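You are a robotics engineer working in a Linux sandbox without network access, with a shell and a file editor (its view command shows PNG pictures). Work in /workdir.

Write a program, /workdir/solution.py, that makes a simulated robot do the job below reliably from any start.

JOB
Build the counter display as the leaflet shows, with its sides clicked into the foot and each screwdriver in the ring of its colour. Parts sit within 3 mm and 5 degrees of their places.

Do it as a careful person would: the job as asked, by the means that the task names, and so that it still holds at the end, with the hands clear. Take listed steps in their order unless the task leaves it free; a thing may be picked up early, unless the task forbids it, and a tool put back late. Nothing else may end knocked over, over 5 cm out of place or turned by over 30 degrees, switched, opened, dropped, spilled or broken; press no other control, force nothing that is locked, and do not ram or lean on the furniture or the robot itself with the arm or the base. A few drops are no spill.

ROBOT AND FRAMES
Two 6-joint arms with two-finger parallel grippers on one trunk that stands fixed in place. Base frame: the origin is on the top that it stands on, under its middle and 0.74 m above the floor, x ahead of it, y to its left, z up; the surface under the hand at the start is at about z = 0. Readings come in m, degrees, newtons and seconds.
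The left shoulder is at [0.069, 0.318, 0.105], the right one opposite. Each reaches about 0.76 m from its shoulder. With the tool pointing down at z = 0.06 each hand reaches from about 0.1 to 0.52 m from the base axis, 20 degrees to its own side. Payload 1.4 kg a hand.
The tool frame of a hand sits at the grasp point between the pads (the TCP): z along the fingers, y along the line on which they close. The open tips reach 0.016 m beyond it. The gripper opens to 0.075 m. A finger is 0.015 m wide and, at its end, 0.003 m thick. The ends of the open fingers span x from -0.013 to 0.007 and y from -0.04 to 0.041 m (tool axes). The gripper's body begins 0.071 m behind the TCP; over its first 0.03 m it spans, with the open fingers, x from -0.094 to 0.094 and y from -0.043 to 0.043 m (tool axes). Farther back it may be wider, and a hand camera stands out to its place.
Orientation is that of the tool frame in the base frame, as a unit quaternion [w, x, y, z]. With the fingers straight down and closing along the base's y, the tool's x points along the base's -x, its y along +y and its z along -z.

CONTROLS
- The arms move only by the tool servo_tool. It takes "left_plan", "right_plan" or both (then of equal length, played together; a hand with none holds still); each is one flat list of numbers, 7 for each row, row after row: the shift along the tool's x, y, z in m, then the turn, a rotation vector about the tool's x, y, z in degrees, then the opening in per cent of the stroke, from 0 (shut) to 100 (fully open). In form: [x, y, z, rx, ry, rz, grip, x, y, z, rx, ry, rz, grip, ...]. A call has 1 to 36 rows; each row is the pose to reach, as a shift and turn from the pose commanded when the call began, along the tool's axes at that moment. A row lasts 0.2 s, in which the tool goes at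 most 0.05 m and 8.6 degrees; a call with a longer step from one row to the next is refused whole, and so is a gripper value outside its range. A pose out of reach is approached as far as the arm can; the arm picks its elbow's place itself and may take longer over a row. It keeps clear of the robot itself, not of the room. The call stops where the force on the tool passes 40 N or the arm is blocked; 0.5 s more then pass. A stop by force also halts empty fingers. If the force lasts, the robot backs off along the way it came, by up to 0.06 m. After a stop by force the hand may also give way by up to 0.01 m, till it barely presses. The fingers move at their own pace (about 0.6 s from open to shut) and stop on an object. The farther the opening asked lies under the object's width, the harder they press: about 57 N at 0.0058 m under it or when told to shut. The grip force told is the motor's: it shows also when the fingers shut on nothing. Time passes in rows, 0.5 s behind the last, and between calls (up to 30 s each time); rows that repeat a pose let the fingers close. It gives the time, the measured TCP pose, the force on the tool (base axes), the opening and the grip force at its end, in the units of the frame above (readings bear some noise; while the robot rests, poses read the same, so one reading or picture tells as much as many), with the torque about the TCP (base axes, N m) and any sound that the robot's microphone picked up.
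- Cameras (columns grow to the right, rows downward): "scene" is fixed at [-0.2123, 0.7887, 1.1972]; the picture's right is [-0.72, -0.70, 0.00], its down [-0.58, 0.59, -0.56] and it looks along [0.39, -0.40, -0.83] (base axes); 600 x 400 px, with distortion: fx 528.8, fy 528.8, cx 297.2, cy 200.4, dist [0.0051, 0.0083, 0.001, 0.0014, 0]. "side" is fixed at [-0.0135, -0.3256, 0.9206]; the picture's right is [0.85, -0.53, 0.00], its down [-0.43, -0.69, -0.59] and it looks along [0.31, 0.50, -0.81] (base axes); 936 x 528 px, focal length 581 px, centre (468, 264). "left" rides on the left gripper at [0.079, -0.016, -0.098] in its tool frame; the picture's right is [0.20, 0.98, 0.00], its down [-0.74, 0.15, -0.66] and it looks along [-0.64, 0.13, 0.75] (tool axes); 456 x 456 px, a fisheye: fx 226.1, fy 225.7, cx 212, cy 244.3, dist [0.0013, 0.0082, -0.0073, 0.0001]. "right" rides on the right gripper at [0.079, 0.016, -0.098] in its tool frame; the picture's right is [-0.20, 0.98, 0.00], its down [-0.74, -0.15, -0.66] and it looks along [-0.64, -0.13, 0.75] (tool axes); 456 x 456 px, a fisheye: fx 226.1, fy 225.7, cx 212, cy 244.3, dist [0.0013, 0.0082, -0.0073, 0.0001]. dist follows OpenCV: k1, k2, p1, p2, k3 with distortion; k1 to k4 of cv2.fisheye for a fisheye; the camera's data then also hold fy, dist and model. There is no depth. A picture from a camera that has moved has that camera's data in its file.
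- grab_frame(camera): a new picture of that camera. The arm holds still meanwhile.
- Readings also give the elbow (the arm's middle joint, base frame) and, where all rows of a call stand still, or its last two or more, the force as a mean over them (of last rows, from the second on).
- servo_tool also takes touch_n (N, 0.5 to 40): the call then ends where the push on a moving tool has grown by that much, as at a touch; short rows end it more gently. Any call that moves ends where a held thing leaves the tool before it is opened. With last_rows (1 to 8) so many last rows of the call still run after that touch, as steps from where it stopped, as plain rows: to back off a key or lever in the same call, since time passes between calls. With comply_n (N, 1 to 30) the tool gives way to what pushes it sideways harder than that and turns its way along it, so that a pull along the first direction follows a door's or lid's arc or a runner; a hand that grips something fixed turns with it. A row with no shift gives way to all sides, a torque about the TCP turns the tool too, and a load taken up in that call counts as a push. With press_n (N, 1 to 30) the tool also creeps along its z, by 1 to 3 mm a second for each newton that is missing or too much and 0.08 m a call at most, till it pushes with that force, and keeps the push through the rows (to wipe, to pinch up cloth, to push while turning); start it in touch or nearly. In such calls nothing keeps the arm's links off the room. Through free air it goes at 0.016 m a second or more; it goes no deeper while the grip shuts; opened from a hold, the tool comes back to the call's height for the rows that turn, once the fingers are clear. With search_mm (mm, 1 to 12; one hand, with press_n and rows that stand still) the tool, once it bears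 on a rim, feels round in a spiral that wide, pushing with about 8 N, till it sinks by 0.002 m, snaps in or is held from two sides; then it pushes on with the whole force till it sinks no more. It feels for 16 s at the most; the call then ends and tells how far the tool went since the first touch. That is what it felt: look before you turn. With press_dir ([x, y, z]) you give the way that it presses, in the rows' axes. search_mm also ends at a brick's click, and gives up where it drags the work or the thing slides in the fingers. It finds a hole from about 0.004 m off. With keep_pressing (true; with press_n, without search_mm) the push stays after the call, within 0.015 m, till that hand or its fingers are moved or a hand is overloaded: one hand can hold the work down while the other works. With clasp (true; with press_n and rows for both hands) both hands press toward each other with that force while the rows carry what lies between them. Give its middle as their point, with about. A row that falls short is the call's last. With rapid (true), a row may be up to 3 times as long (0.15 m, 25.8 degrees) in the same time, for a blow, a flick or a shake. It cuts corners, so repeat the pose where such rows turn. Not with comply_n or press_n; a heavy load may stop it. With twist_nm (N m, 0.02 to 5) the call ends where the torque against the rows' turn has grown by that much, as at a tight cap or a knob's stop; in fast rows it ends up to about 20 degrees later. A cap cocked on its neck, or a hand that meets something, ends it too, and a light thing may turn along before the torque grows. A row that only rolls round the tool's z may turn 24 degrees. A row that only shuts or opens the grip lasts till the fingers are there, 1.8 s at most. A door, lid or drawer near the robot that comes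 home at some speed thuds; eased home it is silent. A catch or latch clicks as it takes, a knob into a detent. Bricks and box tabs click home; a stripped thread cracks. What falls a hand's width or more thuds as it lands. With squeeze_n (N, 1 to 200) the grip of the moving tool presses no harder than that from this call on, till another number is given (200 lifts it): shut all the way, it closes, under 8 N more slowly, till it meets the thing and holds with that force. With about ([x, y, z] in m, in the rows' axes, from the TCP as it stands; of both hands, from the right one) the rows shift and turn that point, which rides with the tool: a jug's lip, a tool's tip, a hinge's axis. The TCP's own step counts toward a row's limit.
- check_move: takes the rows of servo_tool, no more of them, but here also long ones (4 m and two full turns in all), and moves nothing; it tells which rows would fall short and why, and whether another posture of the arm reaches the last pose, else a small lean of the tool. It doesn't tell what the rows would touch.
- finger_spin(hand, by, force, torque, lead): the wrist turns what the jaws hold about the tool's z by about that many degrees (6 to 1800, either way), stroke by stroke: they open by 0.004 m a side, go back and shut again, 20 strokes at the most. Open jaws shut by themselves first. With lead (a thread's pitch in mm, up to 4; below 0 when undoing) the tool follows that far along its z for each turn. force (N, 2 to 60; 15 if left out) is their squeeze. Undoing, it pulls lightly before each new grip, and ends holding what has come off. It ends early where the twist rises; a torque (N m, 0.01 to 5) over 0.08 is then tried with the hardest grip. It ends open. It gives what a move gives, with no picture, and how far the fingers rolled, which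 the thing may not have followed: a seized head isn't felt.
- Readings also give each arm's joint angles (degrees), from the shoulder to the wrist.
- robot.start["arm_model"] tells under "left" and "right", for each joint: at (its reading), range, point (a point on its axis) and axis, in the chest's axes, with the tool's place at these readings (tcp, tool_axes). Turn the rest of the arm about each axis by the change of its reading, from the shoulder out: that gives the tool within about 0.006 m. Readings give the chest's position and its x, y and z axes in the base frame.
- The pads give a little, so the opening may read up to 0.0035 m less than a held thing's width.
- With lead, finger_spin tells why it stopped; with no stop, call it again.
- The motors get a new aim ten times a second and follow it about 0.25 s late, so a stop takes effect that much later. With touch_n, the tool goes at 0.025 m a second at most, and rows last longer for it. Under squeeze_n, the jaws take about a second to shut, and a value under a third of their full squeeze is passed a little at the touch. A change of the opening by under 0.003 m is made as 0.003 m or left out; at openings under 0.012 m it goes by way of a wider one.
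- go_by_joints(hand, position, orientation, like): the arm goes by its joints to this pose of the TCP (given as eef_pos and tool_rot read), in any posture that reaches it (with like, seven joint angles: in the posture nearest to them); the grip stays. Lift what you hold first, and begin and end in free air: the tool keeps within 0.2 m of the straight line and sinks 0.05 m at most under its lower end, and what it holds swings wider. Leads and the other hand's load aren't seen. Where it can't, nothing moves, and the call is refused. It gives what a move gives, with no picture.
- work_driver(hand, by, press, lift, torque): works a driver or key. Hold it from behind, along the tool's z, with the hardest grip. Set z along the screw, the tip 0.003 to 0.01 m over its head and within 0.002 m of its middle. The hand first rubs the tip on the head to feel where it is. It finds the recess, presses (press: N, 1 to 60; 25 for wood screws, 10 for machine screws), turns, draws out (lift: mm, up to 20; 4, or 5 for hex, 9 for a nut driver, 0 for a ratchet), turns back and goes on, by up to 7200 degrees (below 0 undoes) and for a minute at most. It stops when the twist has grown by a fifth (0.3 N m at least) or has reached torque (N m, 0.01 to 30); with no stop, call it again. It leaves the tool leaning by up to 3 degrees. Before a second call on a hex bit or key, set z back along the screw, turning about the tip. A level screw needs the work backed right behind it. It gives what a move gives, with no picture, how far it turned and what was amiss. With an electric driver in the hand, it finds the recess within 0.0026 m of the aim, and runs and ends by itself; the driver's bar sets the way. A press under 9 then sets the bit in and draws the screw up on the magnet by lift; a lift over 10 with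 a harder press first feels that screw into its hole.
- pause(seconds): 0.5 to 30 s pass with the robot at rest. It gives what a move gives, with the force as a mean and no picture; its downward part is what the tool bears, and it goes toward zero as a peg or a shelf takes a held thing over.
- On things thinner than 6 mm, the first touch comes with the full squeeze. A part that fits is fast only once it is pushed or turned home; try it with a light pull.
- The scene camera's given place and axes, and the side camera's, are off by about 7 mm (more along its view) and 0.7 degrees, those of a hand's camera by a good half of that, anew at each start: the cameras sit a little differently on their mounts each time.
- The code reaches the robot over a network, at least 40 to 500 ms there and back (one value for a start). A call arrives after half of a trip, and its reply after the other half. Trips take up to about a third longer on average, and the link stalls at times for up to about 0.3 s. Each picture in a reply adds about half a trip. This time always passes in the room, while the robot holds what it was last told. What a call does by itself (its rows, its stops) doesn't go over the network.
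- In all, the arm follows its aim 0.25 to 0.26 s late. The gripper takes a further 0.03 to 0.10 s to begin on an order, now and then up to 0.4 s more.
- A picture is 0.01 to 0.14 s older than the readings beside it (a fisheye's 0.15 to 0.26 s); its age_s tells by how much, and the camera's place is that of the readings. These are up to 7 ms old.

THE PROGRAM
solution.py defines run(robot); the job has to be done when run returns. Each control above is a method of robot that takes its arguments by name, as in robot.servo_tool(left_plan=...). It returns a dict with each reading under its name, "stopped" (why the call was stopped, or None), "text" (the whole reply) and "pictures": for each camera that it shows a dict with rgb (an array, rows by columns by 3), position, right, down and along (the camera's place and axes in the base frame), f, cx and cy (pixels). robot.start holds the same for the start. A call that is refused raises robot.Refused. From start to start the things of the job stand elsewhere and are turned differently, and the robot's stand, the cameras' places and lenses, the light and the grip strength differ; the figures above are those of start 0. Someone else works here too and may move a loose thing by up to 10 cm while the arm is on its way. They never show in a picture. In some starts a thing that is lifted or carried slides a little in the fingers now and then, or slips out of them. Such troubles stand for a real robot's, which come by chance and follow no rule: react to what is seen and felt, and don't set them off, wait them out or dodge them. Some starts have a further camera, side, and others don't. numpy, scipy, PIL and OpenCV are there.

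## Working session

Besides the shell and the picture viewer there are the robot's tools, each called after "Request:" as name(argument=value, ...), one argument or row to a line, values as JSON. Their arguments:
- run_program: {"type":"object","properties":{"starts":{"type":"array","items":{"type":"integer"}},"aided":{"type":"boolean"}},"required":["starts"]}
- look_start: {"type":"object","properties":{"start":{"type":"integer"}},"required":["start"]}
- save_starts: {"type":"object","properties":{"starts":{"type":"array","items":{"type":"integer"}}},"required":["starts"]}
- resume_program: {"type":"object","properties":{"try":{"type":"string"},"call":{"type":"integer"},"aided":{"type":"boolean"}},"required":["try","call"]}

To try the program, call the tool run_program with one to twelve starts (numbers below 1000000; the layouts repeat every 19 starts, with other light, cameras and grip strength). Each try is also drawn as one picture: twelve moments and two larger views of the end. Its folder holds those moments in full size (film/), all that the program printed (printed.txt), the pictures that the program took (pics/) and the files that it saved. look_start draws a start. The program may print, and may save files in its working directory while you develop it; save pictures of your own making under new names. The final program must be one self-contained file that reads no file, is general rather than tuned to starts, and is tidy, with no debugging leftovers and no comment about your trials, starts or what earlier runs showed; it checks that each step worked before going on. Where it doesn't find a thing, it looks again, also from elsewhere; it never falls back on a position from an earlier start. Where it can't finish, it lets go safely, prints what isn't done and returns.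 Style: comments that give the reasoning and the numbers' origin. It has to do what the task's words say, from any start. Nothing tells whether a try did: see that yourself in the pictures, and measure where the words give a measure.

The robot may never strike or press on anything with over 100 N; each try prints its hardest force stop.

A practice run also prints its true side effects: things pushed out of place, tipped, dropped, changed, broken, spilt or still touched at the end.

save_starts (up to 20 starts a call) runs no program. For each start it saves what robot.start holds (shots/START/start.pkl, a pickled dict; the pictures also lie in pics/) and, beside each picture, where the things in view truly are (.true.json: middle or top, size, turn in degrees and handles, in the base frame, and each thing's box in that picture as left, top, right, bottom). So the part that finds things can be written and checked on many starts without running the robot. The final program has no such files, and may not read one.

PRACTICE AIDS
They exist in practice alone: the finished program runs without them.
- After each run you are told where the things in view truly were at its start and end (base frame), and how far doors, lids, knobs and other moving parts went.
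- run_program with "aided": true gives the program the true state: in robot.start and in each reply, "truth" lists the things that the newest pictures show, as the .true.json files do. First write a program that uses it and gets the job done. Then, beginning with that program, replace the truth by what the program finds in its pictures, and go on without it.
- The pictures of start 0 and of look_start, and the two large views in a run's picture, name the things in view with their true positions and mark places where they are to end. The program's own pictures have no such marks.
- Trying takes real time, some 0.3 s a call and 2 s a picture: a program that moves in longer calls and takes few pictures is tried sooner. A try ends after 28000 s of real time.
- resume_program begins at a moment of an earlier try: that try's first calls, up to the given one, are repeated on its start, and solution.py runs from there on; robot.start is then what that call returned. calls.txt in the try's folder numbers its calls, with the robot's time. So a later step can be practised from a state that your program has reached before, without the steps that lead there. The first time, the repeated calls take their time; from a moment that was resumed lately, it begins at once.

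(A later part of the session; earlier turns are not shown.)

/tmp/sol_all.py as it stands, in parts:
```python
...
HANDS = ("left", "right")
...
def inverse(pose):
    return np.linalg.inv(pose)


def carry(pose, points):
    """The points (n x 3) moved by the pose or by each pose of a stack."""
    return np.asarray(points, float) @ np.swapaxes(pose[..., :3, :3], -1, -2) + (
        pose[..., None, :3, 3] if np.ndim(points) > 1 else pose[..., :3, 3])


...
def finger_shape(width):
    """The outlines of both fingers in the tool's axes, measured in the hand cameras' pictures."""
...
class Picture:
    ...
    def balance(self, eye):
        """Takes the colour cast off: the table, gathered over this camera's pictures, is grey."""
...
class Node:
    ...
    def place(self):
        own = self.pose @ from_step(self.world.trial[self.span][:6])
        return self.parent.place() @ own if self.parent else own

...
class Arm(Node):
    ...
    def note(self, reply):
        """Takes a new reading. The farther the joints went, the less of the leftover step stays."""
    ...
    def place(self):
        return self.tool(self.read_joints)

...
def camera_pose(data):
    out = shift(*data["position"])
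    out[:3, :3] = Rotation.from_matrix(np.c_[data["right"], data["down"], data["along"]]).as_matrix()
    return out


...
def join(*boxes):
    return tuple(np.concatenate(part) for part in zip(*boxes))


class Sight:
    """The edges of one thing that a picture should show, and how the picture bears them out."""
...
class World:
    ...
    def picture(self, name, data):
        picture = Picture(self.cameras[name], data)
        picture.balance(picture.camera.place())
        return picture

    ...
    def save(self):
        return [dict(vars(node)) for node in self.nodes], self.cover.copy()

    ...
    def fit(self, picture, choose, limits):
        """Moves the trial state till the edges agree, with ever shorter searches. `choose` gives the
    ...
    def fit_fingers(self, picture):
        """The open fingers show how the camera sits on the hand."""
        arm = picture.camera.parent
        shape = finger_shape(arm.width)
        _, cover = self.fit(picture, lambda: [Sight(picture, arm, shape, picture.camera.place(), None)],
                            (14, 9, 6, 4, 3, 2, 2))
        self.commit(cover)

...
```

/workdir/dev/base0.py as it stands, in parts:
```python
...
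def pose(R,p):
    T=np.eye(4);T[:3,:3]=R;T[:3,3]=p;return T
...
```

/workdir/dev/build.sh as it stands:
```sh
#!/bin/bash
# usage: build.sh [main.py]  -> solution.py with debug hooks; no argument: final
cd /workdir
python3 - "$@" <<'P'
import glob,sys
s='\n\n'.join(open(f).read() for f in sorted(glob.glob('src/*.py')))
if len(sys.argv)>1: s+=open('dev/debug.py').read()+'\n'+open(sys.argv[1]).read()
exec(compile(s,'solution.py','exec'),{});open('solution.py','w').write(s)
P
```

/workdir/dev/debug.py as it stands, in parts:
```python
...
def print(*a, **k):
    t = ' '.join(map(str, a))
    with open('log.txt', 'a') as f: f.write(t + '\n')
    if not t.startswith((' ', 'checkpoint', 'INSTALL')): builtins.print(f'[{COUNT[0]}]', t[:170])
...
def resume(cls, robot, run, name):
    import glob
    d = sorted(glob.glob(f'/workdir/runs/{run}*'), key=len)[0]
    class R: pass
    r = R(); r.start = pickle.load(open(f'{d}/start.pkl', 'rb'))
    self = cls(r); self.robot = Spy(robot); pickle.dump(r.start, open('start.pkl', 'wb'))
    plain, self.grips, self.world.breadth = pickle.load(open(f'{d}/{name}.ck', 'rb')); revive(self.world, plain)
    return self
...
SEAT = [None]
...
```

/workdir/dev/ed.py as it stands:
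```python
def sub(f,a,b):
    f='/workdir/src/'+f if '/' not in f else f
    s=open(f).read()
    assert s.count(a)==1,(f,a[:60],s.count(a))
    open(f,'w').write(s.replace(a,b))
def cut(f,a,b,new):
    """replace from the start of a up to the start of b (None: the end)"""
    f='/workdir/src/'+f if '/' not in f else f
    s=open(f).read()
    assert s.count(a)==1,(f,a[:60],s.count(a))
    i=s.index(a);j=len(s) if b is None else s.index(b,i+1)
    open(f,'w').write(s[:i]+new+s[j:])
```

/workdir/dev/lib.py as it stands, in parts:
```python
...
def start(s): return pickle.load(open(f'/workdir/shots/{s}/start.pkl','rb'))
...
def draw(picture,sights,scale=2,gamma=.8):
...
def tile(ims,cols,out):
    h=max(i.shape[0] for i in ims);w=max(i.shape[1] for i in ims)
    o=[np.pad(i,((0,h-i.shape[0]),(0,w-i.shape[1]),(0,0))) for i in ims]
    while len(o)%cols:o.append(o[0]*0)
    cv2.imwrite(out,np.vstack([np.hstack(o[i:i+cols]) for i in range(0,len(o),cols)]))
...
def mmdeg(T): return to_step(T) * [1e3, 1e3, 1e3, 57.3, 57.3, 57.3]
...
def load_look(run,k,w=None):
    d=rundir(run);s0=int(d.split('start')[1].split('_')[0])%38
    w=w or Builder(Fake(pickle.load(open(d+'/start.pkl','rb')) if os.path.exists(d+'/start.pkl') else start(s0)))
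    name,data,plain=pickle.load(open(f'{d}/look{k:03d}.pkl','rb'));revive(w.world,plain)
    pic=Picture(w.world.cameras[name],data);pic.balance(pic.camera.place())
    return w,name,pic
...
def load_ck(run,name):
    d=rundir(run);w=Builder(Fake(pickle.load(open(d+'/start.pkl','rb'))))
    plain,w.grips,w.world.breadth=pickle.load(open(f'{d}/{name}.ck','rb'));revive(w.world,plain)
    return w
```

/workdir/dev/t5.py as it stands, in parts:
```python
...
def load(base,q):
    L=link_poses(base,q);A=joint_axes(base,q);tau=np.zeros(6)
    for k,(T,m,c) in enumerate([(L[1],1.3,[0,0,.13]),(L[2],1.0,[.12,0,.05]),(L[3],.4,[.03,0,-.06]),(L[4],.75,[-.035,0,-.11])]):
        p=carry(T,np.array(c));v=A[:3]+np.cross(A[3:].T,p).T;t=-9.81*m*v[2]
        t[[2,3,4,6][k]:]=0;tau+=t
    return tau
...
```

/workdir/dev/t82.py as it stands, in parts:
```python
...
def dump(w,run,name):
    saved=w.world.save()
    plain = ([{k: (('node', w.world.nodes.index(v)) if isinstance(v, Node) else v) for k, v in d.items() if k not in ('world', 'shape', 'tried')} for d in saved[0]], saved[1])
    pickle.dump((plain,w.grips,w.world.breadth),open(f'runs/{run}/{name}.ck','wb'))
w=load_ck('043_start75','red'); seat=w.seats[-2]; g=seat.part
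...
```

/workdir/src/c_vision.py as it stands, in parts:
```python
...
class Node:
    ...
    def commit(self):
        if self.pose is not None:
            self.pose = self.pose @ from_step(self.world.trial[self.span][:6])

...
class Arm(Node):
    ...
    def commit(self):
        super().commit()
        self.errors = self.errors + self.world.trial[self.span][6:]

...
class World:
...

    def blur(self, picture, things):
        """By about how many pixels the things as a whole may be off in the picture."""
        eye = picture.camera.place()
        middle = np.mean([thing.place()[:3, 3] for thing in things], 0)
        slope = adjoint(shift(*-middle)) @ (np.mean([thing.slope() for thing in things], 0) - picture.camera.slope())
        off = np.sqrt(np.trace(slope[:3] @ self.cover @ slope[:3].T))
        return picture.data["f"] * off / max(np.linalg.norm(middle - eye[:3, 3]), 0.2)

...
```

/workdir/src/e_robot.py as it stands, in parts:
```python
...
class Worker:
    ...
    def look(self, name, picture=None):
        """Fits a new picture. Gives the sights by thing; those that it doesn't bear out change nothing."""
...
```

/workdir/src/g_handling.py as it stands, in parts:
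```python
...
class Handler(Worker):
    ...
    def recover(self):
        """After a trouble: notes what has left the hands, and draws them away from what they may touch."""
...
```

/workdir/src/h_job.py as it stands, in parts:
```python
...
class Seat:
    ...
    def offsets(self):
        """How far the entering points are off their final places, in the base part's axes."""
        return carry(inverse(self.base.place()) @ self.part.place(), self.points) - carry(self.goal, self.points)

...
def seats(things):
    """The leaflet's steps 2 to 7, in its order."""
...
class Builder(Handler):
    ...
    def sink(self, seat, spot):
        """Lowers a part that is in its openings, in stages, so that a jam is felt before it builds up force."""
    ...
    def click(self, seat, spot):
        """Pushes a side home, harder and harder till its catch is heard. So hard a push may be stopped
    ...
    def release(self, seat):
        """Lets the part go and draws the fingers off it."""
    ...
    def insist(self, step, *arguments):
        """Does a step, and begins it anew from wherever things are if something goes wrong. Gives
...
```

```bash
cd /workdir; sed -n 255,490p src/c_vision.py
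```

```text
        self.read_joints = None
        self.note(start)
        self.aim = self.read
        # Only the mount is taken from a picture's data: its place and the tool's reading are about
        # 1 mm apart, so mixing the two would spoil every aim.
        self.camera = Node(world, hand, self, inverse(self.read) @ camera_pose(start["pictures"][hand]), sigma=spread(3, 0.3))

    def note(self, reply):
        """Takes a new reading. The farther the joints went, the less of the leftover step stays."""
        w, x, y, z = reply[self.name + "_tool_rot"]
        self.read, self.width = shift(*reply[self.name + "_eef_pos"]), reply[self.name + "_width"]
        self.read[:3, :3] = Rotation.from_quat([x, y, z, w]).as_matrix()
        joints = solve_joints(self.base, self.read)[0]
        if self.read_joints is not None:
            self.slacken(np.exp(-np.linalg.norm(joints - self.read_joints) / 40))
        self.read_joints = joints

    def slacken(self, keep):
        own = slice(self.span.start, self.span.start + 6)
        self.pose = from_step(keep * to_step(self.pose))
        self.world.cover[own] *= keep
        self.world.cover[:, own] *= keep
        self.loosen(SLOP * np.sqrt(1 - keep ** 2))

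    def truth(self, read_joints):
        """The base and joint angles that put a faultless arm's tool where this one's truly is."""
        zero, sag, step = (self.errors + self.world.trial[self.span][6:]).reshape(3, 6)
        return self.base @ from_step(step), read_joints + np.degrees(zero + sag * weight_torques(read_joints))

    def tool(self, read_joints):
        return link_poses(*self.truth(read_joints))[-1] @ super().place()

    def place(self):
        return self.tool(self.read_joints)

    def links(self, read_joints):
        """The links as they stand between the fixed shoulder and the tool's true pose."""
        tool = self.tool(read_joints)
        return [*link_poses(self.base, solve_joints(self.base, tool)[0])[:-1], tool]

    def room(self, read_joints):
        """Degrees to the nearest limit: the commands end at the read angles, the joints at their true ones."""
        return np.minimum(joint_room(read_joints), solve_joints(self.base, self.tool(read_joints))[1])

    def solve(self, tool):
        """The joint readings at which the tool truly has this pose, and their room to the limits."""
        read = true = solve_joints(self.truth(self.read_joints)[0], tool @ inverse(self.pose))[0]
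        for _ in range(2):
            read = read + true - self.truth(read)[1]
        return read, np.minimum(joint_room(read), solve_joints(self.base, tool)[1])

    def slope(self):
        base, joints = self.truth(self.read_joints)
        axes, out = joint_axes(base, joints), np.zeros((6, len(self.world.trial)))
        out[:, self.span] = np.c_[adjoint(self.place()), axes, axes * weight_torques(self.read_joints), adjoint(base)]
        return out

    def commit(self):
        super().commit()
        self.errors = self.errors + self.world.trial[self.span][6:]

    def boxes(self, joints=None):
        links = self.links(self.read_joints if joints is None else joints)
        return gather([(pose, boxes, 0) for pose, boxes in zip(links, arm_boxes(self.width))])


def camera_pose(data):
    out = shift(*data["position"])
    out[:3, :3] = Rotation.from_matrix(np.c_[data["right"], data["down"], data["along"]]).as_matrix()
    return out


def gather(items):
    """Poses and half sizes of all boxes, from (pose, boxes, shrink) triples."""
    return (np.concatenate([pose @ shift(*boxes[:, 0].T) for pose, boxes, _ in items]),
            np.concatenate([np.maximum(boxes[:, 1] - shrink, 1e-5) for _, boxes, shrink in items]))


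def join(*boxes):
    return tuple(np.concatenate(part) for part in zip(*boxes))


class Sight:
    """The edges of one thing that a picture should show, and how the picture bears them out."""

    def __init__(self, picture, thing, shape, eye, boxes):
        self.picture, self.thing = picture, thing
        relative = inverse(eye) @ thing.place()
        edges = shape.edges
        toward = unit(inverse(relative)[:3, 3] - edges[:, :3])
        first, second = (edges[:, 6:9] * toward).sum(1), (edges[:, 9:12] * toward).sum(1)
        kinds, rim = edges[:, 13].copy(), edges[:, 13] == RIM
        outline = rim & (first * second < 0)
        crease = rim & (np.minimum(first, second) > 0.15) & ((edges[:, 6:9] * edges[:, 9:12]).sum(1) < 0.3)
        kinds[outline] = OUTLINE
        keep = (kinds == OUTLINE) | crease | (~rim & (first > 0.2))
        # Round a hole the colour lies outside, so `away` always leads off the colour.
        away = edges[:, 9:12] + edges[:, 6:9] * rim[:, None] * np.where(outline, 1, -1)[:, None]
        local = carry(relative, edges[:, :3])
        pixels = picture.pixels(local)
        tangent = (picture.pixels(local + 1e-4 * edges[:, 3:6] @ relative[:3, :3].T) - pixels) / 1e-4
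        length = np.linalg.norm(tangent, axis=1)
        facing = keep.sum()
        keep &= picture.within(pixels, 5) & (local[:, 2] > 0.01) & (length > 1e-3)
        if boxes is not None and keep.any():
            keep[keep] = ~hidden(eye[:3, 3], carry(eye, local[keep]), boxes)
        normals = unit(tangent[:, ::-1] * [1, -1])
        side = picture.pixels(local + 1e-4 * away @ relative[:3, :3].T) - pixels
        self.normals = (normals * np.sign((normals * side).sum(1))[:, None])[keep]
        self.points, self.colours, self.kinds = edges[keep, :3], edges[keep, 12], kinds[keep]
        # Samples closer than about 4 pixels share their grain, so together they count as one.
        self.worth = np.minimum(length[keep] * 3.5 * MM / 4, 1)
        self.share, self.support = keep.sum() / max(facing, 1), 0.0

    def project(self, eye):
        """Pixels, and their shift along the normals for a step of the thing in base axes."""
        points = carry(self.thing.place(), self.points)
        local = carry(inverse(eye), points)
        pixels = self.picture.pixels(local)
        moved = self.picture.pixels(local + 1e-5 * eye[:3, None, :3])
        gradient = ((moved - pixels) * self.normals).sum(-1).T / 1e-5
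        return pixels, np.c_[gradient, np.cross(points, gradient)]

    def contrast(self, poses):
        """For each pose of the thing in the camera's axes: how much more of its colours lies just
        inside its edges than just outside."""
        pixels, out = self.picture.pixels(carry(poses, self.points)), np.zeros(len(poses))
        for colour in np.unique(self.colours[self.kinds != RIM]):
            own, like = (self.colours == colour) & (self.kinds != RIM), self.picture.likeness(int(colour))
            for step in (1.5 * self.normals[own], 5 * self.normals[own]):
                out += (sample(like, pixels[:, own] - step) - sample(like, pixels[:, own] + step)) @ self.worth[own]
        return out / 2

    def measure(self, eye, cover, limit):
        pixels, rows = self.project(eye)
        self.reach = np.clip(2.5 * np.sqrt(((rows @ cover) * rows).sum(1) + 0.6), 2, limit)
        offsets, self.clear = self.picture.trace(pixels, self.normals, self.reach, self.colours, self.kinds)
        self.found = pixels + offsets[:, None] * self.normals
        self.support = (self.worth * (np.abs(offsets) < 1.2) * (self.clear > 0.2)).sum() / self.worth.sum()

    def equations(self, eye):
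        """Six equations of unit noise for the thing's step against the camera."""
        pixels, rows = self.project(eye)
        miss = ((self.found - pixels) * self.normals).sum(1)
        noise = self.reach / 4
        weights = self.worth * self.clear / (noise ** 2 + miss ** 2)
        weights = weights / (1 + (weights * noise ** 2).sum() / 150)   # errors of the shape don't average out
        reduced = np.linalg.qr(np.vstack([np.c_[rows, miss] * np.sqrt(weights)[:, None], np.zeros((7, 7))]), "r")
        return reduced[:6, :6], reduced[:6, 6]


def borne_out(sights, thing):
    """The support (see Sight) for a thing together with all that stands on it."""
    own = [sight for sight in sights if sight.thing.rides(thing)]
    return sum(sight.support * sight.worth.sum() for sight in own) / (sum(sight.worth.sum() for sight in own) + 1e-9)


class World:
    def __init__(self, start):
        self.nodes, self.trial, self.cover = [], np.zeros(0), np.zeros((0, 0))
        self.rng = np.random.default_rng(0)
        self.breadth = (0.0, 0.0)   # the y of the job's outermost things
        self.arms = {hand: Arm(self, hand, start) for hand in HANDS}
        # The fixed cameras are off by about 7 mm, more along their view, and 0.7 degrees.
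        self.cameras = {name: self.arms[name].camera if name in HANDS else
                        Node(self, name, None, camera_pose(data), sigma=spread((6, 6, 10), 0.6))
                        for name, data in start["pictures"].items()}
        shapes = {"foot": foot_shape(), "rest": rest_shape(), "leaflet": leaflet_shape(), "sign": sign_shape()}
        shapes.update(dict.fromkeys(("first side", "second side"), side_shape()))
        shapes.update({name: rail_shape(rings) for name, rings in RINGS.items()})
        shapes.update({name: driver_shape(colour, colour in RINGS["two-hole rail"]) for name, colour in DRIVERS.items()})
        self.things = {name: Node(self, name, shape=shape) for name, shape in shapes.items()}

    def allot(self, node, sigma):
        span = slice(len(self.trial), len(self.trial) + len(sigma))
        self.nodes.append(node)
        self.trial = np.zeros(span.stop)
        self.cover = np.pad(self.cover, (0, len(sigma)))
        self.cover[span, span] = np.diag(sigma ** 2)
        return span

    def known(self):
        return [thing for thing in self.things.values() if thing.root().pose is not None]

    def boxes(self):
        return gather([(thing.place(), thing.shape.boxes, thing.shape.shrink) for thing in self.known()])

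    def arm_boxes(self):
        return join(*(arm.boxes() for arm in self.arms.values()))

    def picture(self, name, data):
        picture = Picture(self.cameras[name], data)
        picture.balance(picture.camera.place())
        return picture

    def commit(self, cover):
        for node in self.nodes:
            node.commit()
        self.trial, self.cover = np.zeros(len(self.trial)), (cover + cover.T) / 2

    def save(self):
        return [dict(vars(node)) for node in self.nodes], self.cover.copy()

    def restore(self, saved):
        for node, fields in zip(self.nodes, saved[0]):
            vars(node).update(fields)
        self.trial, self.cover = np.zeros(len(self.trial)), saved[1].copy()

    def sights(self, picture, things):
        eye = picture.camera.place()
        boxes = join(self.arm_boxes(), self.boxes()) if things else None
        sights = [Sight(picture, thing, thing.shape, eye, boxes) for thing in things]
        return [sight for sight in sights if sight.worth.sum() > 6]

    def fit(self, picture, choose, limits):
        """Moves the trial state till the edges agree, with ever shorter searches. `choose` gives the
        sights for the present state. Gives them and the new covariance; commit makes both last."""
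        camera, cover, sights = picture.camera, self.cover, []
        for k, limit in enumerate(limits):
            sights = choose() if k % 2 == 0 else sights
            if not sights:
                break
            slopes = [sight.thing.slope() - camera.slope() for sight in sights]
            eye = camera.place()
            for sight, slope in zip(sights, slopes):
                sight.measure(eye, slope @ (0.5 ** (2 * k) * self.cover + cover) @ slope.T / (1 + (k == 0)), limit)
            for _ in range(2):
                eye = camera.place()
                rows, misses = zip(*(sight.equations(eye) for sight in sights))
                rows = np.vstack([row @ slope for row, slope in zip(rows, slopes)])
                gain = np.linalg.solve(rows @ self.cover @ rows.T + np.eye(len(rows)), rows @ self.cover).T
                self.trial = gain @ (np.concatenate(misses) + rows @ self.trial)
            cover = self.cover - gain @ rows @ self.cover
        return sights, cover

    def fit_fingers(self, picture):
```

```bash
cd /workdir; cat > dev/t91.py <<'E'
exec(open('/workdir/dev/lib.py').read())
seen=set(); ims=[]
for f in sorted(glob.glob('runs/0[3-4]*/start.pkl')):
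    s=int(f.split('start')[1].split('/')[0].split('_')[0])
    if s in seen or 'from' in f: continue
    st=pickle.load(open(f,'rb'))
    if st['time']>0: continue
    seen.add(s); w=World(st); out=[]
    for h in HANDS:
        p=w.picture(h,st['pictures'][h]); cam=p.camera; before=cam.pose.copy(); arm=cam.parent
        w.fit_fingers(p)
        sights,_=w.fit(p,lambda:[Sight(p,arm,finger_shape(arm.width),cam.place(),None)],(2,)); w.trial*=0
        c=carry(cam.pose@inverse(before),np.zeros(3))*1e3
        out.append(f'{sights[0].support:.2f} {mmdeg(inverse(before)@cam.pose).round(1)} tcp {c.round(1)}')
        if s==88: ims.append(draw(p,sights,2,.6))
    print(s,' | '.join(out))
tile(ims,2,'v/a.png')
E
python3 dev/t91.py
```

```text
11 0.98 [1.  3.9 3.1 0.1 0.2 0.2] tcp [-4.4  2.3 -0. ] | 0.67 [-1.  -3.3 -5.  -0.1 -0.1 -0.1] tcp [ 5.8 -0.1 -1.7]
13 0.97 [ 0.5  0.9 -2.  -0.4  0.1  0.1] tcp [ 0.1  0.6 -2.7] | 0.99 [-3.8 -0.3 -0.8  0.1  0.   0.2] tcp [ 1.7 -3.4 -0.3]
15 0.98 [ 3.5  1.5 -7.6 -0.2  0.2  0.1] tcp [ 4.3  3.1 -7. ] | 0.99 [ 0.9  3.5  6.4 -0.1  0.3  0.4] tcp [-7.2  0.2  2.4]
21 0.98 [-1.3  0.3  7.7  0.1 -0.1  0.4] tcp [-5.3 -0.5  5.8] | 0.98 [-1.2 -0.6 -1.9 -0.1  0.   0.2] tcp [ 1.6 -0.7 -1.3]
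24 0.98 [ 0.2 -0.5 -4.3 -0.1  0.1  0.2] tcp [ 3.  -0.2 -3. ] | 0.97 [ 1.7  0.1 -6.9 -0.1  0.2  0.1] tcp [ 3.8  3.1 -5.4]
27 0.97 [ 3.9 -1.  -0.5  0.   0.  -0.2] tcp [1.9 3.7 0.3] | 0.97 [-0.1 -1.8 -2.5  0.1  0.1  0.3] tcp [ 3.   0.8 -0.6]
31 0.98 [ 0.4 -1.1 -4.1  0.1  0.   0.2] tcp [ 3.7 -0.3 -2.2] | 0.99 [-1.9 -2.1 -0.3 -0.2  0.   0.1] tcp [ 1.7 -1.5  0.9]
37 0.98 [ 2.5 -3.   1.3  0.2  0.1 -0. ] tcp [2.4 2.3 3.3] | 0.63 [-0.9 -4.   0.5  0.2 -0.   0.2] tcp [ 3.2 -0.4  3.4]
14 0.99 [ 4.4 -5.9  0.4  0.2  0.2  0.2] tcp [5.3 3.8 4.4] | 0.99 [-1.7  0.3  3.6 -0.   0.1 -0.2] tcp [-2.2 -1.9  2.5]
16 0.98 [-0.4  1.1  0.5 -0.2  0.1  0.2] tcp [-1.6  0.1 -0.6] | 0.99 [-2.2 -0.9  2.7 -0.1 -0.2 -0.2] tcp [-0.8 -2.9  2.5]
17 0.96 [-0.5  2.1 -5.2 -0.1 -0.1 -0.2] tcp [ 1.5 -1.  -5.4] | 0.99 [ 0.4 -0.3 -5.  -0.   0.1  0.1] tcp [ 3.2  1.3 -3.6]
19 0.98 [-3.7 -1.1 -4.1  0.  -0.1 -0.2] tcp [ 2.8 -4.5 -2.3] | 0.95 [-0.6 -2.7 -5.   0.2 -0.1 -0.2] tcp [ 5.6  0.5 -1.8]
20 0.97 [-1.2  3.2 -7.9 -0.3  0.1 -0.1] tcp [ 2.  -1.4 -8.4] | 0.98 [ 1.  -0.7 -2.7  0.1  0.  -0. ] tcp [ 2.3  1.5 -1.4]
22 1.00 [-0.9  0.7  2.6 -0.1  0.2 -0. ] tcp [-2.5 -0.1  1.4] | 0.97 [ 3.   3.7 -9.5 -0.1  0.1  0.1] tcp [ 2.6  3.8 -9.7]
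25 0.54 [ 3.6  4.4  0.9 -0.2 -0.   0.2] tcp [-3.5  4.4 -2.5] | 0.99 [ 0.  -2.6 -8.4 -0.2  0.  -0. ] tcp [ 7.   1.5 -4.9]
26 0.98 [-1.1 -1.   6.9  0.2  0.2  0.3] tcp [-3.6  0.   6.1] | 0.94 [ 1.2 -0.1  6.6 -0.1 -0.1 -0.1] tcp [-4.5 -0.   4.9]
28 0.99 [-0.9  0.3  3.3 -0.  -0.  -0. ] tcp [-2.6 -0.4  2.3] | 0.92 [ 1.8 -4.2  5.3  0.1 -0.3 -0.1] tcp [-0.3  1.   6.9]
29 1.00 [-2.2 -3.5 -0.4  0.3  0.2  0.4] tcp [ 2.9 -2.4  2.4] | 0.97 [-2.2  2.8  3.8 -0.1  0.2 -0. ] tcp [-4.2 -2.7  0.9]
42 0.99 [ 1.9  0.1  1.6  0.2 -0.1 -0.4] tcp [-0.5  1.8  1.4] | 0.99 [ 5.8 -0.7 -2.7 -0.1  0.2  0.1] tcp [ 0.9  6.7 -1.7]
43 0.98 [ 2.   1.5  0.3  0.1  0.  -0.2] tcp [-0.7  2.2 -0.7] | 0.98 [ 1.4 -4.4  2.6  0.3  0.2  0.1] tcp [1.7 2.3 5.3]
50 0.99 [ 3.4 -3.4  3.4 -0.   0.1  0.1] tcp [1.  3.4 4.8] | 0.99 [2.4 2.9 8.9 0.2 0.3 0.3] tcp [-8.3  1.5  5. ]
51 0.97 [ 3.3  2.6 -3.5 -0.1  0.2  0.1] tcp [ 0.9  3.6 -4.5] | 0.97 [ 0.1  1.7 -3.4 -0.   0.2  0.6] tcp [ 0.8  0.7 -3.7]
52 0.98 [ 5.3 -1.2 -4.3 -0.2  0.1 -0.1] tcp [ 4.3  4.7 -2.8] | 0.98 [ 0.5  0.1 -2.2 -0.1  0.  -0.2] tcp [ 1.   0.8 -1.8]
53 0.99 [ 1.1 -3.5 -0.3  0.   0.1 -0.2] tcp [3.1 0.6 2.1] | 1.00 [-1.1 -2.2  2.3  0.2  0.2 -0.1] tcp [ 0.7 -0.6  3.5]
54 0.99 [-1.  -1.3  2.4  0.3  0.  -0.1] tcp [-0.4 -0.9  3. ] | 0.98 [-1.  -3.5  2.8  0.1 -0.  -0.1] tcp [ 1.1 -0.9  4.5]
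55 0.97 [-3.   0.4 -0.8 -0.1 -0.2 -0. ] tcp [-0.6 -3.3 -0.9] | 1.00 [-3.5  0.4  3.3 -0.1  0.2  0.1] tcp [-1.9 -3.6  2.1]
56 0.99 [ 0.6 -1.4 -5.9  0.1 -0.  -0.3] tcp [ 5.1 -0.5 -3.4] | 0.65 [-1.4  2.5  3.8  0.  -0.1  0.4] tcp [-3.9 -2.5  1.2]
57 0.98 [ 1.9  1.3  0.9 -0.3  0.2  0. ] tcp [-1.5  2.6 -0.5] | 0.98 [-3.8 -0.5  1.   0.2  0.  -0. ] tcp [ 0.8 -3.6  1.3]
58 0.98 [-1.6  1.1  1.4  0.1 -0.2  0. ] tcp [-1.8 -1.6  0.5] | 1.00 [-2.4  0.7  9.5  0.3 -0.1  0.1] tcp [-5.6 -3.8  7.2]
59 0.96 [  0.3  -1.2 -10.6   0.1  -0.1   0.4] tcp [ 7.8 -1.5 -7.1] | 0.96 [-1.5  1.7 -7.6 -0.2  0.1  0.2] tcp [ 3.6 -0.7 -7.1]
60 0.99 [-0.6  1.8  1.1  0.1  0.2  0.3] tcp [-1.9  0.2 -0.3] | 1.00 [-1.7 -1.2  3.9  0.2  0.1 -0. ] tcp [-1.  -1.7  3.9]
61 0.98 [-2.9  2.3 -0.8  0.3  0.  -0. ] tcp [-1.3 -2.6 -1.8] | 0.98 [ 0.5  3.1 -0.3  0.4  0.1  0.2] tcp [-1.6  0.4 -1.7]
62 1.00 [ 0.5 -2.6  3.5  0.2 -0.  -0.2] tcp [0.2 0.5 4.6] | 0.96 [-6.5  2.4 -9.4  0.1  0.2  0.3] tcp [ 5.7 -5.  -8.6]
63 0.96 [ 1.4  0.2  8.4  0.  -0.  -0.2] tcp [-5.3  2.4  6.2] | 0.97 [-2.2  2.  -3.1  0.1 -0.1 -0.1] tcp [ 1.1 -2.3 -3.5]
64 0.99 [-0.4 -2.   1.8 -0.1  0.1  0.1] tcp [ 0.  -0.2  2.5] | 0.95 [-0.8  1.5  4.7 -0.  -0.2  0.2] tcp [-3.9 -2.1  2.6]
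65 0.94 [-2.4  1.7 -0.2 -0.3 -0.1  0.2] tcp [-2.1 -2.2 -1.6] | 0.96 [ 4.6  0.8 -7.7  0.2  0.1 -0. ] tcp [ 3.8  5.6 -6. ]
66 0.99 [-0.2  1.7 -1.3 -0.1  0.1  0.2] tcp [-0.6  0.2 -2.2] | 0.95 [ 3.2 -2.6  3.2  0.1 -0.1  0.1] tcp [-0.6  3.   4.3]
67 0.96 [ 0.3  0.2 -5.9  0.1  0.2 -0.1] tcp [ 3.9 -0.1 -4.4] | 0.96 [-0.9  2.5  2.5  0.3  0.2  0.1] tcp [-2.9 -1.1  0.6]
68 0.98 [-1.2  1.  -2.4 -0.2 -0.  -0.3] tcp [ 0.2 -1.2 -2.8] | 0.73 [-4.3 -2.   4.4  0.1 -0.2  0.3] tcp [-0.3 -4.8  4.8]
69 0.99 [-0.9 -0.5 -3.8  0.  -0.  -0. ] tcp [ 2.6 -1.5 -2.5] | 0.98 [ 2.1  2.2  1.7  0.2  0.1 -0.1] tcp [-2.9  1.7  0.1]
70 0.98 [-0.1  2.2  1.3  0.   0.1  0.2] tcp [-2.4  0.6 -0.5] | 0.98 [-2.5  4.1  2.8 -0.1  0.1  0.3] tcp [-4.5 -3.3 -0.7]
71 0.97 [-3.7 -2.8 -0.3  0.   0.  -0.1] tcp [ 1.5 -4.1  1.7] | 0.99 [ 3.3  0.3  5.6 -0.1  0.2 -0.2] tcp [-4.8  2.7  3.9]
72 0.99 [ 1.8 -1.3 -1.8  0.1  0.1  0. ] tcp [ 2.8  1.5 -0.3] | 0.99 [ 2.9 -0.2  0.3 -0.3  0.2  0. ] tcp [-1.3  3.1 -0.2]
73 0.98 [ 5.1  0.1 -5.6  0.2 -0.  -0.2] tcp [ 5.   4.2 -4. ] | 0.99 [ 1.5  1.1  1.   0.1  0.1 -0.2] tcp [-1.7  1.5  0.1]
74 0.97 [ 0.5  1.9 -7.9 -0.   0.1  0.1] tcp [ 3.8  0.  -7.3] | 1.00 [-0.5 -2.4  2.2  0.2  0.2  0.1] tcp [0.7 0.1 3.5]
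23 0.98 [ 1.8 -0.9  5.7  0.3  0.1 -0.3] tcp [-2.1  2.4  5.3] | 0.97 [ 0.9 -0.6 -4.3 -0.  -0.1  0.1] tcp [ 3.   1.4 -2.9]
75 0.99 [-0.3 -1.4  1.7  0.1  0.1  0.1] tcp [ 0.1 -0.2  2.3] | 0.64 [1.8 3.7 1.3 0.1 0.  0.4] tcp [-3.8  1.1 -1.4]
76 0.99 [ 5.1  2.6 -0.1  0.1  0.3 -0.1] tcp [-0.5  6.  -1.7] | 0.95 [ 2.1 -2.8 -3.2 -0.1  0.1  0.1] tcp [ 3.5  3.1 -0.8]
77 0.98 [-5.4  1.8 -0.2 -0.4 -0.2 -0.3] tcp [-3.  -5.3 -1.9] | 0.98 [ 2.  -1.4  2.8  0.  -0.  -0.1] tcp [-1.1  1.8  3.1]
78 0.97 [ 2.8  1.4  5.1  0.2 -0.2 -0.1] tcp [-3.6  3.1  3.1] | 0.97 [-0.9  2.5 -4.   0.1 -0.  -0.1] tcp [ 1.1 -0.8 -4.5]
79 0.96 [ 2.6  0.4 -2.   0.2  0.2  0.2] tcp [ 1.8  2.7 -1.5] | 0.98 [ 1.5 -3.   0.1  0.2  0.  -0.2] tcp [2.2 2.  2.3]
80 1.00 [ 3.7 -2.9 -2.1  0.4 -0.1 -0.2] tcp [4.8 2.7 0.8] | 0.98 [1.3 2.4 5.2 0.1 0.2 0.1] tcp [-5.3  0.7  2.5]
81 0.98 [ 2.6 -1.5 -6.1  0.  -0.  -0.1] tcp [ 5.6  1.4 -3.5] | 0.98 [-0.7  1.2 -3.4  0.1  0.2 -0.1] tcp [ 1.5  0.1 -3.2]
82 0.98 [-1.5 -0.9 -0.6  0.2 -0.2  0. ] tcp [ 1.  -2.1  0.4] | 0.99 [-4.7 -0.2  8.1 -0.  -0.2  0.1] tcp [-4.1 -6.   6.3]
83 0.97 [ 2.7  1.8 -3.7  0.1  0.2 -0. ] tcp [ 1.9  2.9 -3.9] | 0.95 [-0.9  1.1  2.  -0.2 -0.1  0.2] tcp [-2.3 -1.7  0.4]
84 0.92 [-0.3  0.9 -5.9 -0.2 -0.2  0.2] tcp [ 2.8 -1.2 -5.3] | 0.99 [ 2.8 -3.1 -4.2  0.2  0.3  0.3] tcp [ 4.7  4.4 -0.8]
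85 0.98 [ 0.4  0.9 -8.   0.1  0.2  0.2] tcp [ 4.8 -0.2 -6.5] | 0.97 [ 2.5  1.8 -9.7 -0.3  0.   0.1] tcp [ 3.9  3.4 -8.9]
86 0.99 [ 3.8 -4.4  0.1  0.1  0.2  0. ] tcp [4.2 3.5 3.1] | 0.93 [ 1.3  3.6 -8.7 -0.1  0.3  0. ] tcp [ 2.3  2.4 -9.1]
94 0.97 [ 3.   1.9 -5.4  0.2  0.3 -0. ] tcp [ 3.1  3.  -5. ] | 0.64 [-2.9 -0.5  3.3  0.2 -0.1  0.3] tcp [-0.9 -3.2  3. ]
87 0.99 [ 0.5  3.4  4.8 -0.4 -0.   0. ] tcp [-6.1  1.8  0.9] | 0.78 [-2.3 -0.8  4.4 -0.1  0.  -0. ] tcp [-1.9 -2.7  3.8]
88 0.55 [ 4.   2.9 -0.5 -0.2  0.1  0. ] tcp [-1.2  4.6 -2.5] | 0.98 [ 1.5  5.  -2.   0.1 -0.   0. ] tcp [-2.6  0.9 -4.7]
89 1.00 [ 0.4  0.4 10.6  0.1  0.2 -0.1] tcp [-6.8  2.2  7.9] | 0.98 [ 5.6 -0.1 -1.4  0.   0.3 -0.2] tcp [-0.3  6.4 -1. ]
90 0.96 [-0.1  6.3  4.5 -0.1  0.1  0.2] tcp [-7.6  1.7 -0.8] | 0.98 [-5.3 -0.8  2.9 -0.1 -0.1 -0.1] tcp [-0.4 -5.6  2.6]
91 0.98 [ 1.  -0.4 -2.   0.1  0.2 -0.1] tcp [ 2.1  1.  -1.1] | 1.00 [ 2.8  0.6  4.3 -0.1  0.2 -0. ] tcp [-4.1  2.5  2.7]
92 0.96 [ 1.7 -0.6 -6.1 -0.   0.   0.1] tcp [ 4.7  0.8 -4.2] | 0.99 [ 0.9 -0.8 -0.8 -0.   0.1 -0.4] tcp [ 0.8  1.2 -0.2]
93 0.96 [ 0.4 -3.4 -1.2 -0.1  0.   0.2] tcp [ 3.1 -0.3  1.1] | 0.99 [ 0.   0.4 -3.6  0.2  0.1  0. ] tcp [ 2.2  0.7 -2.8]
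95 0.99 [-5.3  2.4  6.8 -0.  -0.1 -0.2] tcp [-7.3 -4.2  3.5] | 0.94 [ 2.9 -2.2 -1.1  0.1  0.1  0.6] tcp [1.8 3.7 0.7]
96 0.97 [ 0.9  3.2  2.8  0.2 -0.2 -0. ] tcp [-3.7  1.3  0.3] | 0.97 [-1.4 -2.8 -0.6 -0.   0.1  0.4] tcp [ 2.7 -0.7  1.3]
97 1.00 [ 0.4  0.6  2.4 -0.   0.1  0.2] tcp [-1.9  1.   1.4] | 0.94 [ 0.9  0.8 -1.4  0.3 -0.1  0. ] tcp [ 0.7  1.  -1.2]
98 0.99 [ 1.5 -2.  -4.8  0.   0.1 -0.2] tcp [ 5.   0.8 -2.2] | 0.98 [-0.5  0.6 -2.3  0.2  0.2  0.6] tcp [ 1.4  0.2 -1.9]
99 0.98 [ 1.  -0.8  3.1  0.2  0.2 -0. ] tcp [-0.8  1.7  3.2] | 0.99 [-1.  -4.6 -0.  -0.1 -0.  -0.3] tcp [ 3.4 -0.4  2.8]
```

View /workdir/v/a.png

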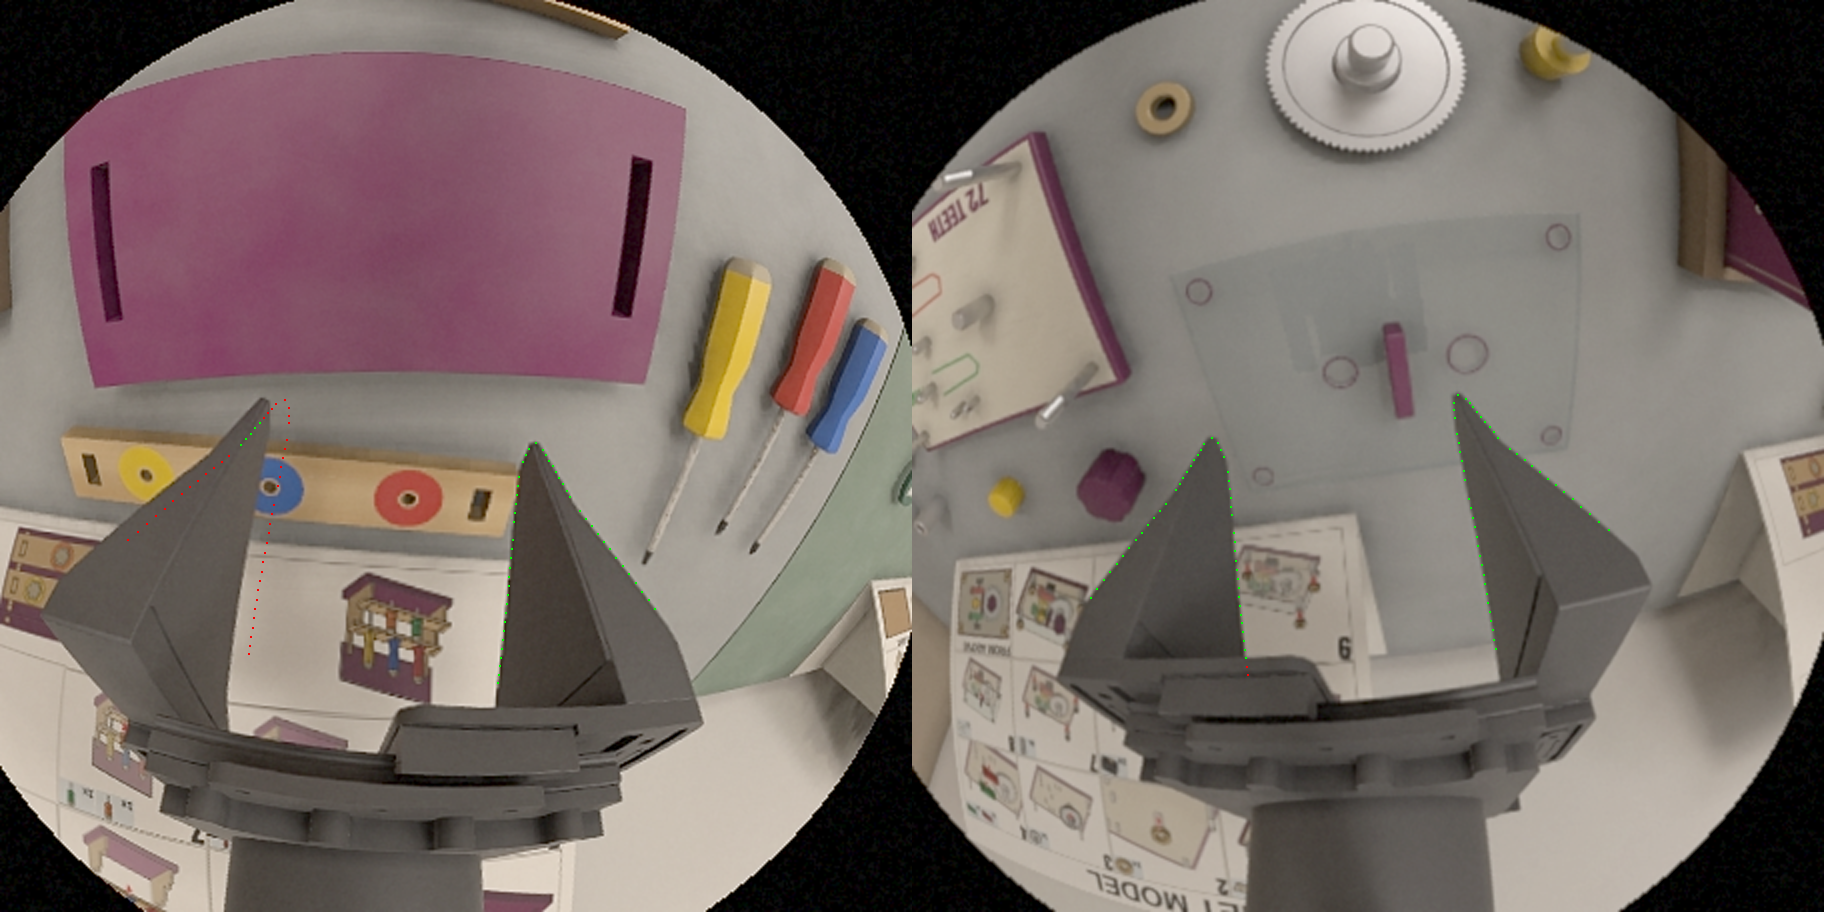

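```bash
cd /workdir; cat > /tmp/e2.py <<'E'
exec(open('dev/ed.py').read())
cut('c_vision.py', "    def fit_fingers(self, picture):", "    def blur(", '''    def fit_fingers(self, picture):
        """The open fingers show how the camera sits on the hand. A fit can lock on to one finger
        alone, so it is begun anew from other mounts till it bears out both."""
        camera, arm = picture.camera, picture.camera.parent
        shape = finger_shape(arm.width)
        others = self.rng.multivariate_normal(np.zeros(6), 2 * self.cover[camera.span, camera.span], 15)
        for begin in (np.zeros(6), *others):
            self.trial[camera.span] = begin
            sights, cover = self.fit(picture, lambda: [Sight(picture, arm, shape, camera.place(), None)], (14, 9, 6, 4, 3, 2, 2))
            if sights[0].support > 0.85:
                self.commit(cover)
                return
            self.trial = np.zeros(len(self.trial))

''')
E
python3 /tmp/e2.py; python3 dev/t91.py | awk '{n=split($0,a,"|"); split(a[2],b," "); if ($2<0.93||b[1]<0.93||$1==88||$1==25||$1==11||$1==37||$1==56||$1==68||$1==75||$1==94||$1==87) print}'
```

```text
11 0.98 [1.  3.9 3.1 0.1 0.2 0.2] tcp [-4.4  2.3 -0. ] | 0.14 [ 0.  0.  0. -0. -0.  0.] tcp [ 0.  0. -0.]
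37 0.98 [ 2.5 -3.   1.3  0.2  0.1 -0. ] tcp [2.4 2.3 3.3] | 0.32 [-0.  0.  0. -0.  0. -0.] tcp [ 0.  0. -0.]
25 0.98 [ 5.2  3.   9.1 -0.3  0.1  0.4] tcp [-7.5  7.2  4.5] | 0.99 [ 0.  -2.6 -8.4 -0.2  0.  -0. ] tcp [ 7.   1.5 -4.9]
28 0.99 [-0.9  0.3  3.3 -0.  -0.  -0. ] tcp [-2.6 -0.4  2.3] | 0.92 [ 1.8 -4.2  5.3  0.1 -0.3 -0.1] tcp [-0.3  1.   6.9]
56 0.99 [ 0.6 -1.4 -5.9  0.1 -0.  -0.3] tcp [ 5.1 -0.5 -3.4] | 0.04 [-0.  0. -0. -0.  0.  0.] tcp [ 0.  0. -0.]
68 0.98 [-1.2  1.  -2.4 -0.2 -0.  -0.3] tcp [ 0.2 -1.2 -2.8] | 0.05 [ 0.  0.  0.  0. -0. -0.] tcp [0. 0. 0.]
75 0.99 [-0.3 -1.4  1.7  0.1  0.1  0.1] tcp [ 0.1 -0.2  2.3] | 0.21 [ 0. -0.  0.  0. -0.  0.] tcp [0. 0. 0.]
84 0.92 [-0.3  0.9 -5.9 -0.2 -0.2  0.2] tcp [ 2.8 -1.2 -5.3] | 0.99 [ 2.8 -3.1 -4.2  0.2  0.3  0.3] tcp [ 4.7  4.4 -0.8]
94 0.97 [ 3.   1.9 -5.4  0.2  0.3 -0. ] tcp [ 3.1  3.  -5. ] | 0.04 [ 0. -0.  0. -0.  0. -0.] tcp [-0.  0. -0.]
87 0.99 [ 0.5  3.4  4.8 -0.4 -0.   0. ] tcp [-6.1  1.8  0.9] | 0.08 [-0.  0. -0. -0.  0. -0.] tcp [-0.  0. -0.]
88 1.00 [ 6.3  1.9  9.5 -0.1  0.1  0.2] tcp [-6.3  8.   5.9] | 0.98 [ 1.5  5.  -2.   0.1 -0.   0. ] tcp [-2.6  0.9 -4.7]
```

```bash
cd /workdir; cat > dev/t92.py <<'E'
exec(open('/workdir/dev/lib.py').read())
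seen=set(); ims=[]; worst=[]
for f in sorted(glob.glob('runs/0[3-4]*/start.pkl')):
    s=int(f.split('start')[1].split('/')[0].split('_')[0]); d=os.path.dirname(f)
    st=pickle.load(open(f,'rb'))
    if s in seen or st['time']>0 or not os.path.exists(d+'/look011.pkl'): continue
    seen.add(s); w=World(st); oks={h:'' for h in HANDS}; last={}
    pics=[(h,st['pictures'][h]) for h in HANDS]
    for k in range(1,12):
        name,data,plain=pickle.load(open(f'{d}/look{k:03d}.pkl','rb'))
        if name in HANDS: pics.append((name,data)); last[name]=plain[0][w.nodes.index(w.cameras[name])]['pose']
    for h,data in pics:
        cam=w.cameras[h]; p=Picture(cam,data); p.balance(camera_pose(data)); before=cam.pose.copy()
        w.fit_fingers(p); oks[h]+='+' if not np.array_equal(before,cam.pose) else '-'
        if s==94 and h=='right' and len(ims)<2:
            ims.append(draw(p,w.fit(p,lambda:[Sight(p,cam.parent,finger_shape(cam.parent.width),cam.place(),None)],(2,))[0],1,.6)); w.trial*=0
    diff={h:np.linalg.norm(carry(w.cameras[h].pose@inverse(last[h]),np.zeros(3)))*1e3 for h in HANDS}
    if '-' in oks['left']+oks['right'] or max(diff.values())>.8: print(s,oks,{h:round(float(v),1) for h,v in diff.items()})
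print(len(seen)); tile(ims,2,'v/a.png')
E
python3 dev/t92.py
```

```text
11 {'left': '+++++++', 'right': '-+++'} {'left': 0.0, 'right': 0.1}
37 {'left': '+++++++', 'right': '-+++'} {'left': 0.0, 'right': 0.0}
25 {'left': '+++++++', 'right': '++++'} {'left': 7.9, 'right': 0.0}
55 {'left': '++++-++', 'right': '++++'} {'left': 0.0, 'right': 0.0}
56 {'left': '+++++++', 'right': '-+++'} {'left': 0.0, 'right': 0.1}
68 {'left': '+++++++', 'right': '-+++'} {'left': 0.0, 'right': 0.1}Traceback (most recent call last):
  File "/workdir/dev/t92.py", line 17, in <module>
    diff={h:np.linalg.norm(carry(w.cameras[h].pose@inverse(last[h]),np.zeros(3)))*1e3 for h in HANDS}
                                                           ~~~~^^^
KeyError: 'right'
```

```bash
cd /workdir; sed -i 's/np.zeros(3)))\*1e3 for h in HANDS}/np.zeros(3)))*1e3 for h in last}/' dev/t92.py; python3 dev/t92.py
```

```text
11 {'left': '+++++++', 'right': '-+++'} {'left': 0.0, 'right': 0.1}
37 {'left': '+++++++', 'right': '-+++'} {'left': 0.0, 'right': 0.0}
25 {'left': '+++++++', 'right': '++++'} {'left': 7.9, 'right': 0.0}
55 {'left': '++++-++', 'right': '++++'} {'left': 0.0, 'right': 0.0}
56 {'left': '+++++++', 'right': '-+++'} {'left': 0.0, 'right': 0.1}
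68 {'left': '+++++++', 'right': '-+++'} {'left': 0.0, 'right': 0.1}
23 {'left': '+-----------', 'right': '+'} {'left': 0.4}
75 {'left': '+++++++', 'right': '-+++'} {'left': 0.0, 'right': 0.1}
78 {'left': '+++-+++', 'right': '++++'} {'left': 0.0, 'right': 0.0}
94 {'left': '+++++++', 'right': '-+++'} {'left': 0.0, 'right': 0.0}
87 {'left': '+++++++', 'right': '-+++'} {'left': 0.0, 'right': 0.0}
88 {'left': '+++++++', 'right': '++++'} {'left': 10.0, 'right': 0.0}
71
```

```bash
cd /workdir; cat > dev/t93.py <<'E'
exec(open('/workdir/dev/lib.py').read())
def dump(w,run,name):
    saved=w.world.save()
    plain = ([{k: (('node', w.world.nodes.index(v)) if isinstance(v, Node) else v) for k, v in d.items() if k not in ('world', 'shape', 'tried')} for d in saved[0]], saved[1])
    pickle.dump((plain,w.grips,w.world.breadth),open(f'runs/{run}/{name}.ck','wb'))
for run,k in (('046_start90',23),('046_start88',82)):
    c=load_ck(run,'first_above' if k==23 else 'two_above')
    w,name,pic=load_look(run,k); w.world.breadth=c.world.breadth; w.grips=c.grips; w.look(name,pic); dump(w,run,'crit'); print(w.grips)
E
python3 dev/t93.py; cat > dev/x21.py <<'E'
def run(robot):
    self = resume(Builder, robot, '046_start90', 'crit')
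    seat = SEAT[0] = self.seats[0]; seat.arm = seat.part.parent; seat.hand = seat.goal @ inverse(seat.part.pose)
    spot = seat.offsets().mean(0)[:2]
    self.sink(seat, spot); self.click(seat, spot); self.release(seat)
    print(self.insist(self.install, seat)); self.insist(self.withdraw)
E
cat > dev/x22.py <<'E'
def run(robot):
    self = resume(Builder, robot, '046_start88', 'crit')
    seat = SEAT[0] = self.seats[3]; seat.arm = seat.part.parent; seat.hand = seat.goal @ inverse(seat.part.pose); seat.misses = 1
    for arm in self.arms.values():
        arm.note(robot.start); arm.aim = arm.read
    print('width', seat.arm.width, robot.start['stopped'])
    self.recover()
    print(self.insist(self.install, seat)); self.insist(self.withdraw)
E
dev/build.sh dev/x21.py
```

```text
{'left': 0.0, 'right': 100.0}
{'left': 0.0, 'right': 100.0}
```

Request:
resume_program(
  try="046_start90",
  call=59,
)

```text
start 90: the program ran to its end; ended at 208 s after 13 calls; force stops 0; side effects: none; picture: runs/048_start90/film.png
truly, at the start (base frame, m): display foot middle [0.351, 0.12, 0.013], turned -92.0 degrees; display sign middle [0.309, -0.253, 0.06], turned 3.0 degrees; green stubby screwdriver middle [0.208, 0.296, 0.013], turned -17.0 degrees; orange stubby screwdriver middle [0.132, 0.444, 0.013], turned 3.0 degrees; two-hole rail middle [0.208, 0.092, 0.007], turned -76.0 degrees; red screwdriver middle [0.382, 0.372, 0.013], turned 93.0 degrees; blue screwdriver middle [0.375, 0.449, 0.013], turned 100.0 degrees; yellow screwdriver middle [0.382, 0.321, 0.013], turned 91.0 degrees; three-hole rail middle [0.465, 0.115, 0.007], turned -90.0 degrees; stepped display side middle [0.261, -0.116, 0.101], turned -87.0 degrees; stepped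 display side middle [0.265, -0.186, 0.101], turned -87.0 degrees; yellow selector cam middle [0.265, -0.323, 0.029], turned -20.0 degrees; clear model cover middle [0.425, -0.42, 0.012], turned -90.0 degrees; slotted panel rest middle [0.305, -0.183, 0.013], turned -87.0 degrees; toothed ratchet wheel middle [0.275, -0.41, 0.025], turned -90.0 degrees; display leaflet middle [0.603, 0.138, 0.133], turned -89.0 degrees
truly, at the end (base frame, m): display foot middle [0.351, 0.12, 0.013], turned -92.0 degrees; display sign middle [0.309, -0.253, 0.06], turned 3.0 degrees; green stubby screwdriver middle [0.208, 0.296, 0.013], turned -17.0 degrees; orange stubby screwdriver middle [0.132, 0.444, 0.013], turned 3.0 degrees; two-hole rail middle [0.208, 0.092, 0.007], turned -76.0 degrees; red screwdriver middle [0.382, 0.372, 0.013], turned 93.0 degrees; blue screwdriver middle [0.375, 0.449, 0.013], turned 100.0 degrees; yellow screwdriver middle [0.382, 0.321, 0.013], turned 91.0 degrees; three-hole rail middle [0.465, 0.115, 0.007], turned -90.0 degrees; stepped display side middle [0.354, 0.23, 0.102], turned -91.0 degrees; stepped display side middle [0.265, -0.186, 0.101], turned -87.0 degrees; wide bronze bush middle [0.27, -0.5, 0.005], turned -90.0 degrees; toothed ratchet wheel middle [0.275, -0.41, 0.025], turned -90.0 degrees; yellow selector cam middle [0.265, -0.323, 0.029], turned -20.0 degrees; clear model cover middle [0.425, -0.42, 0.012], turned -90.0 degrees; ratchet model base middle [0.325, -0.67, 0.037], turned -90.0 degrees
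truly, parts that move: brown mailer right inner wall turns from 90 (shut) to 0 (open) degrees: -0 at the start, -0 to -0 on the way, -0 at the end; brown mailer right wall top turns from 90 (shut) to 0 (open) degrees: -0 at the start, -0 to -0 on the way, -0 at the end
[2] True
```

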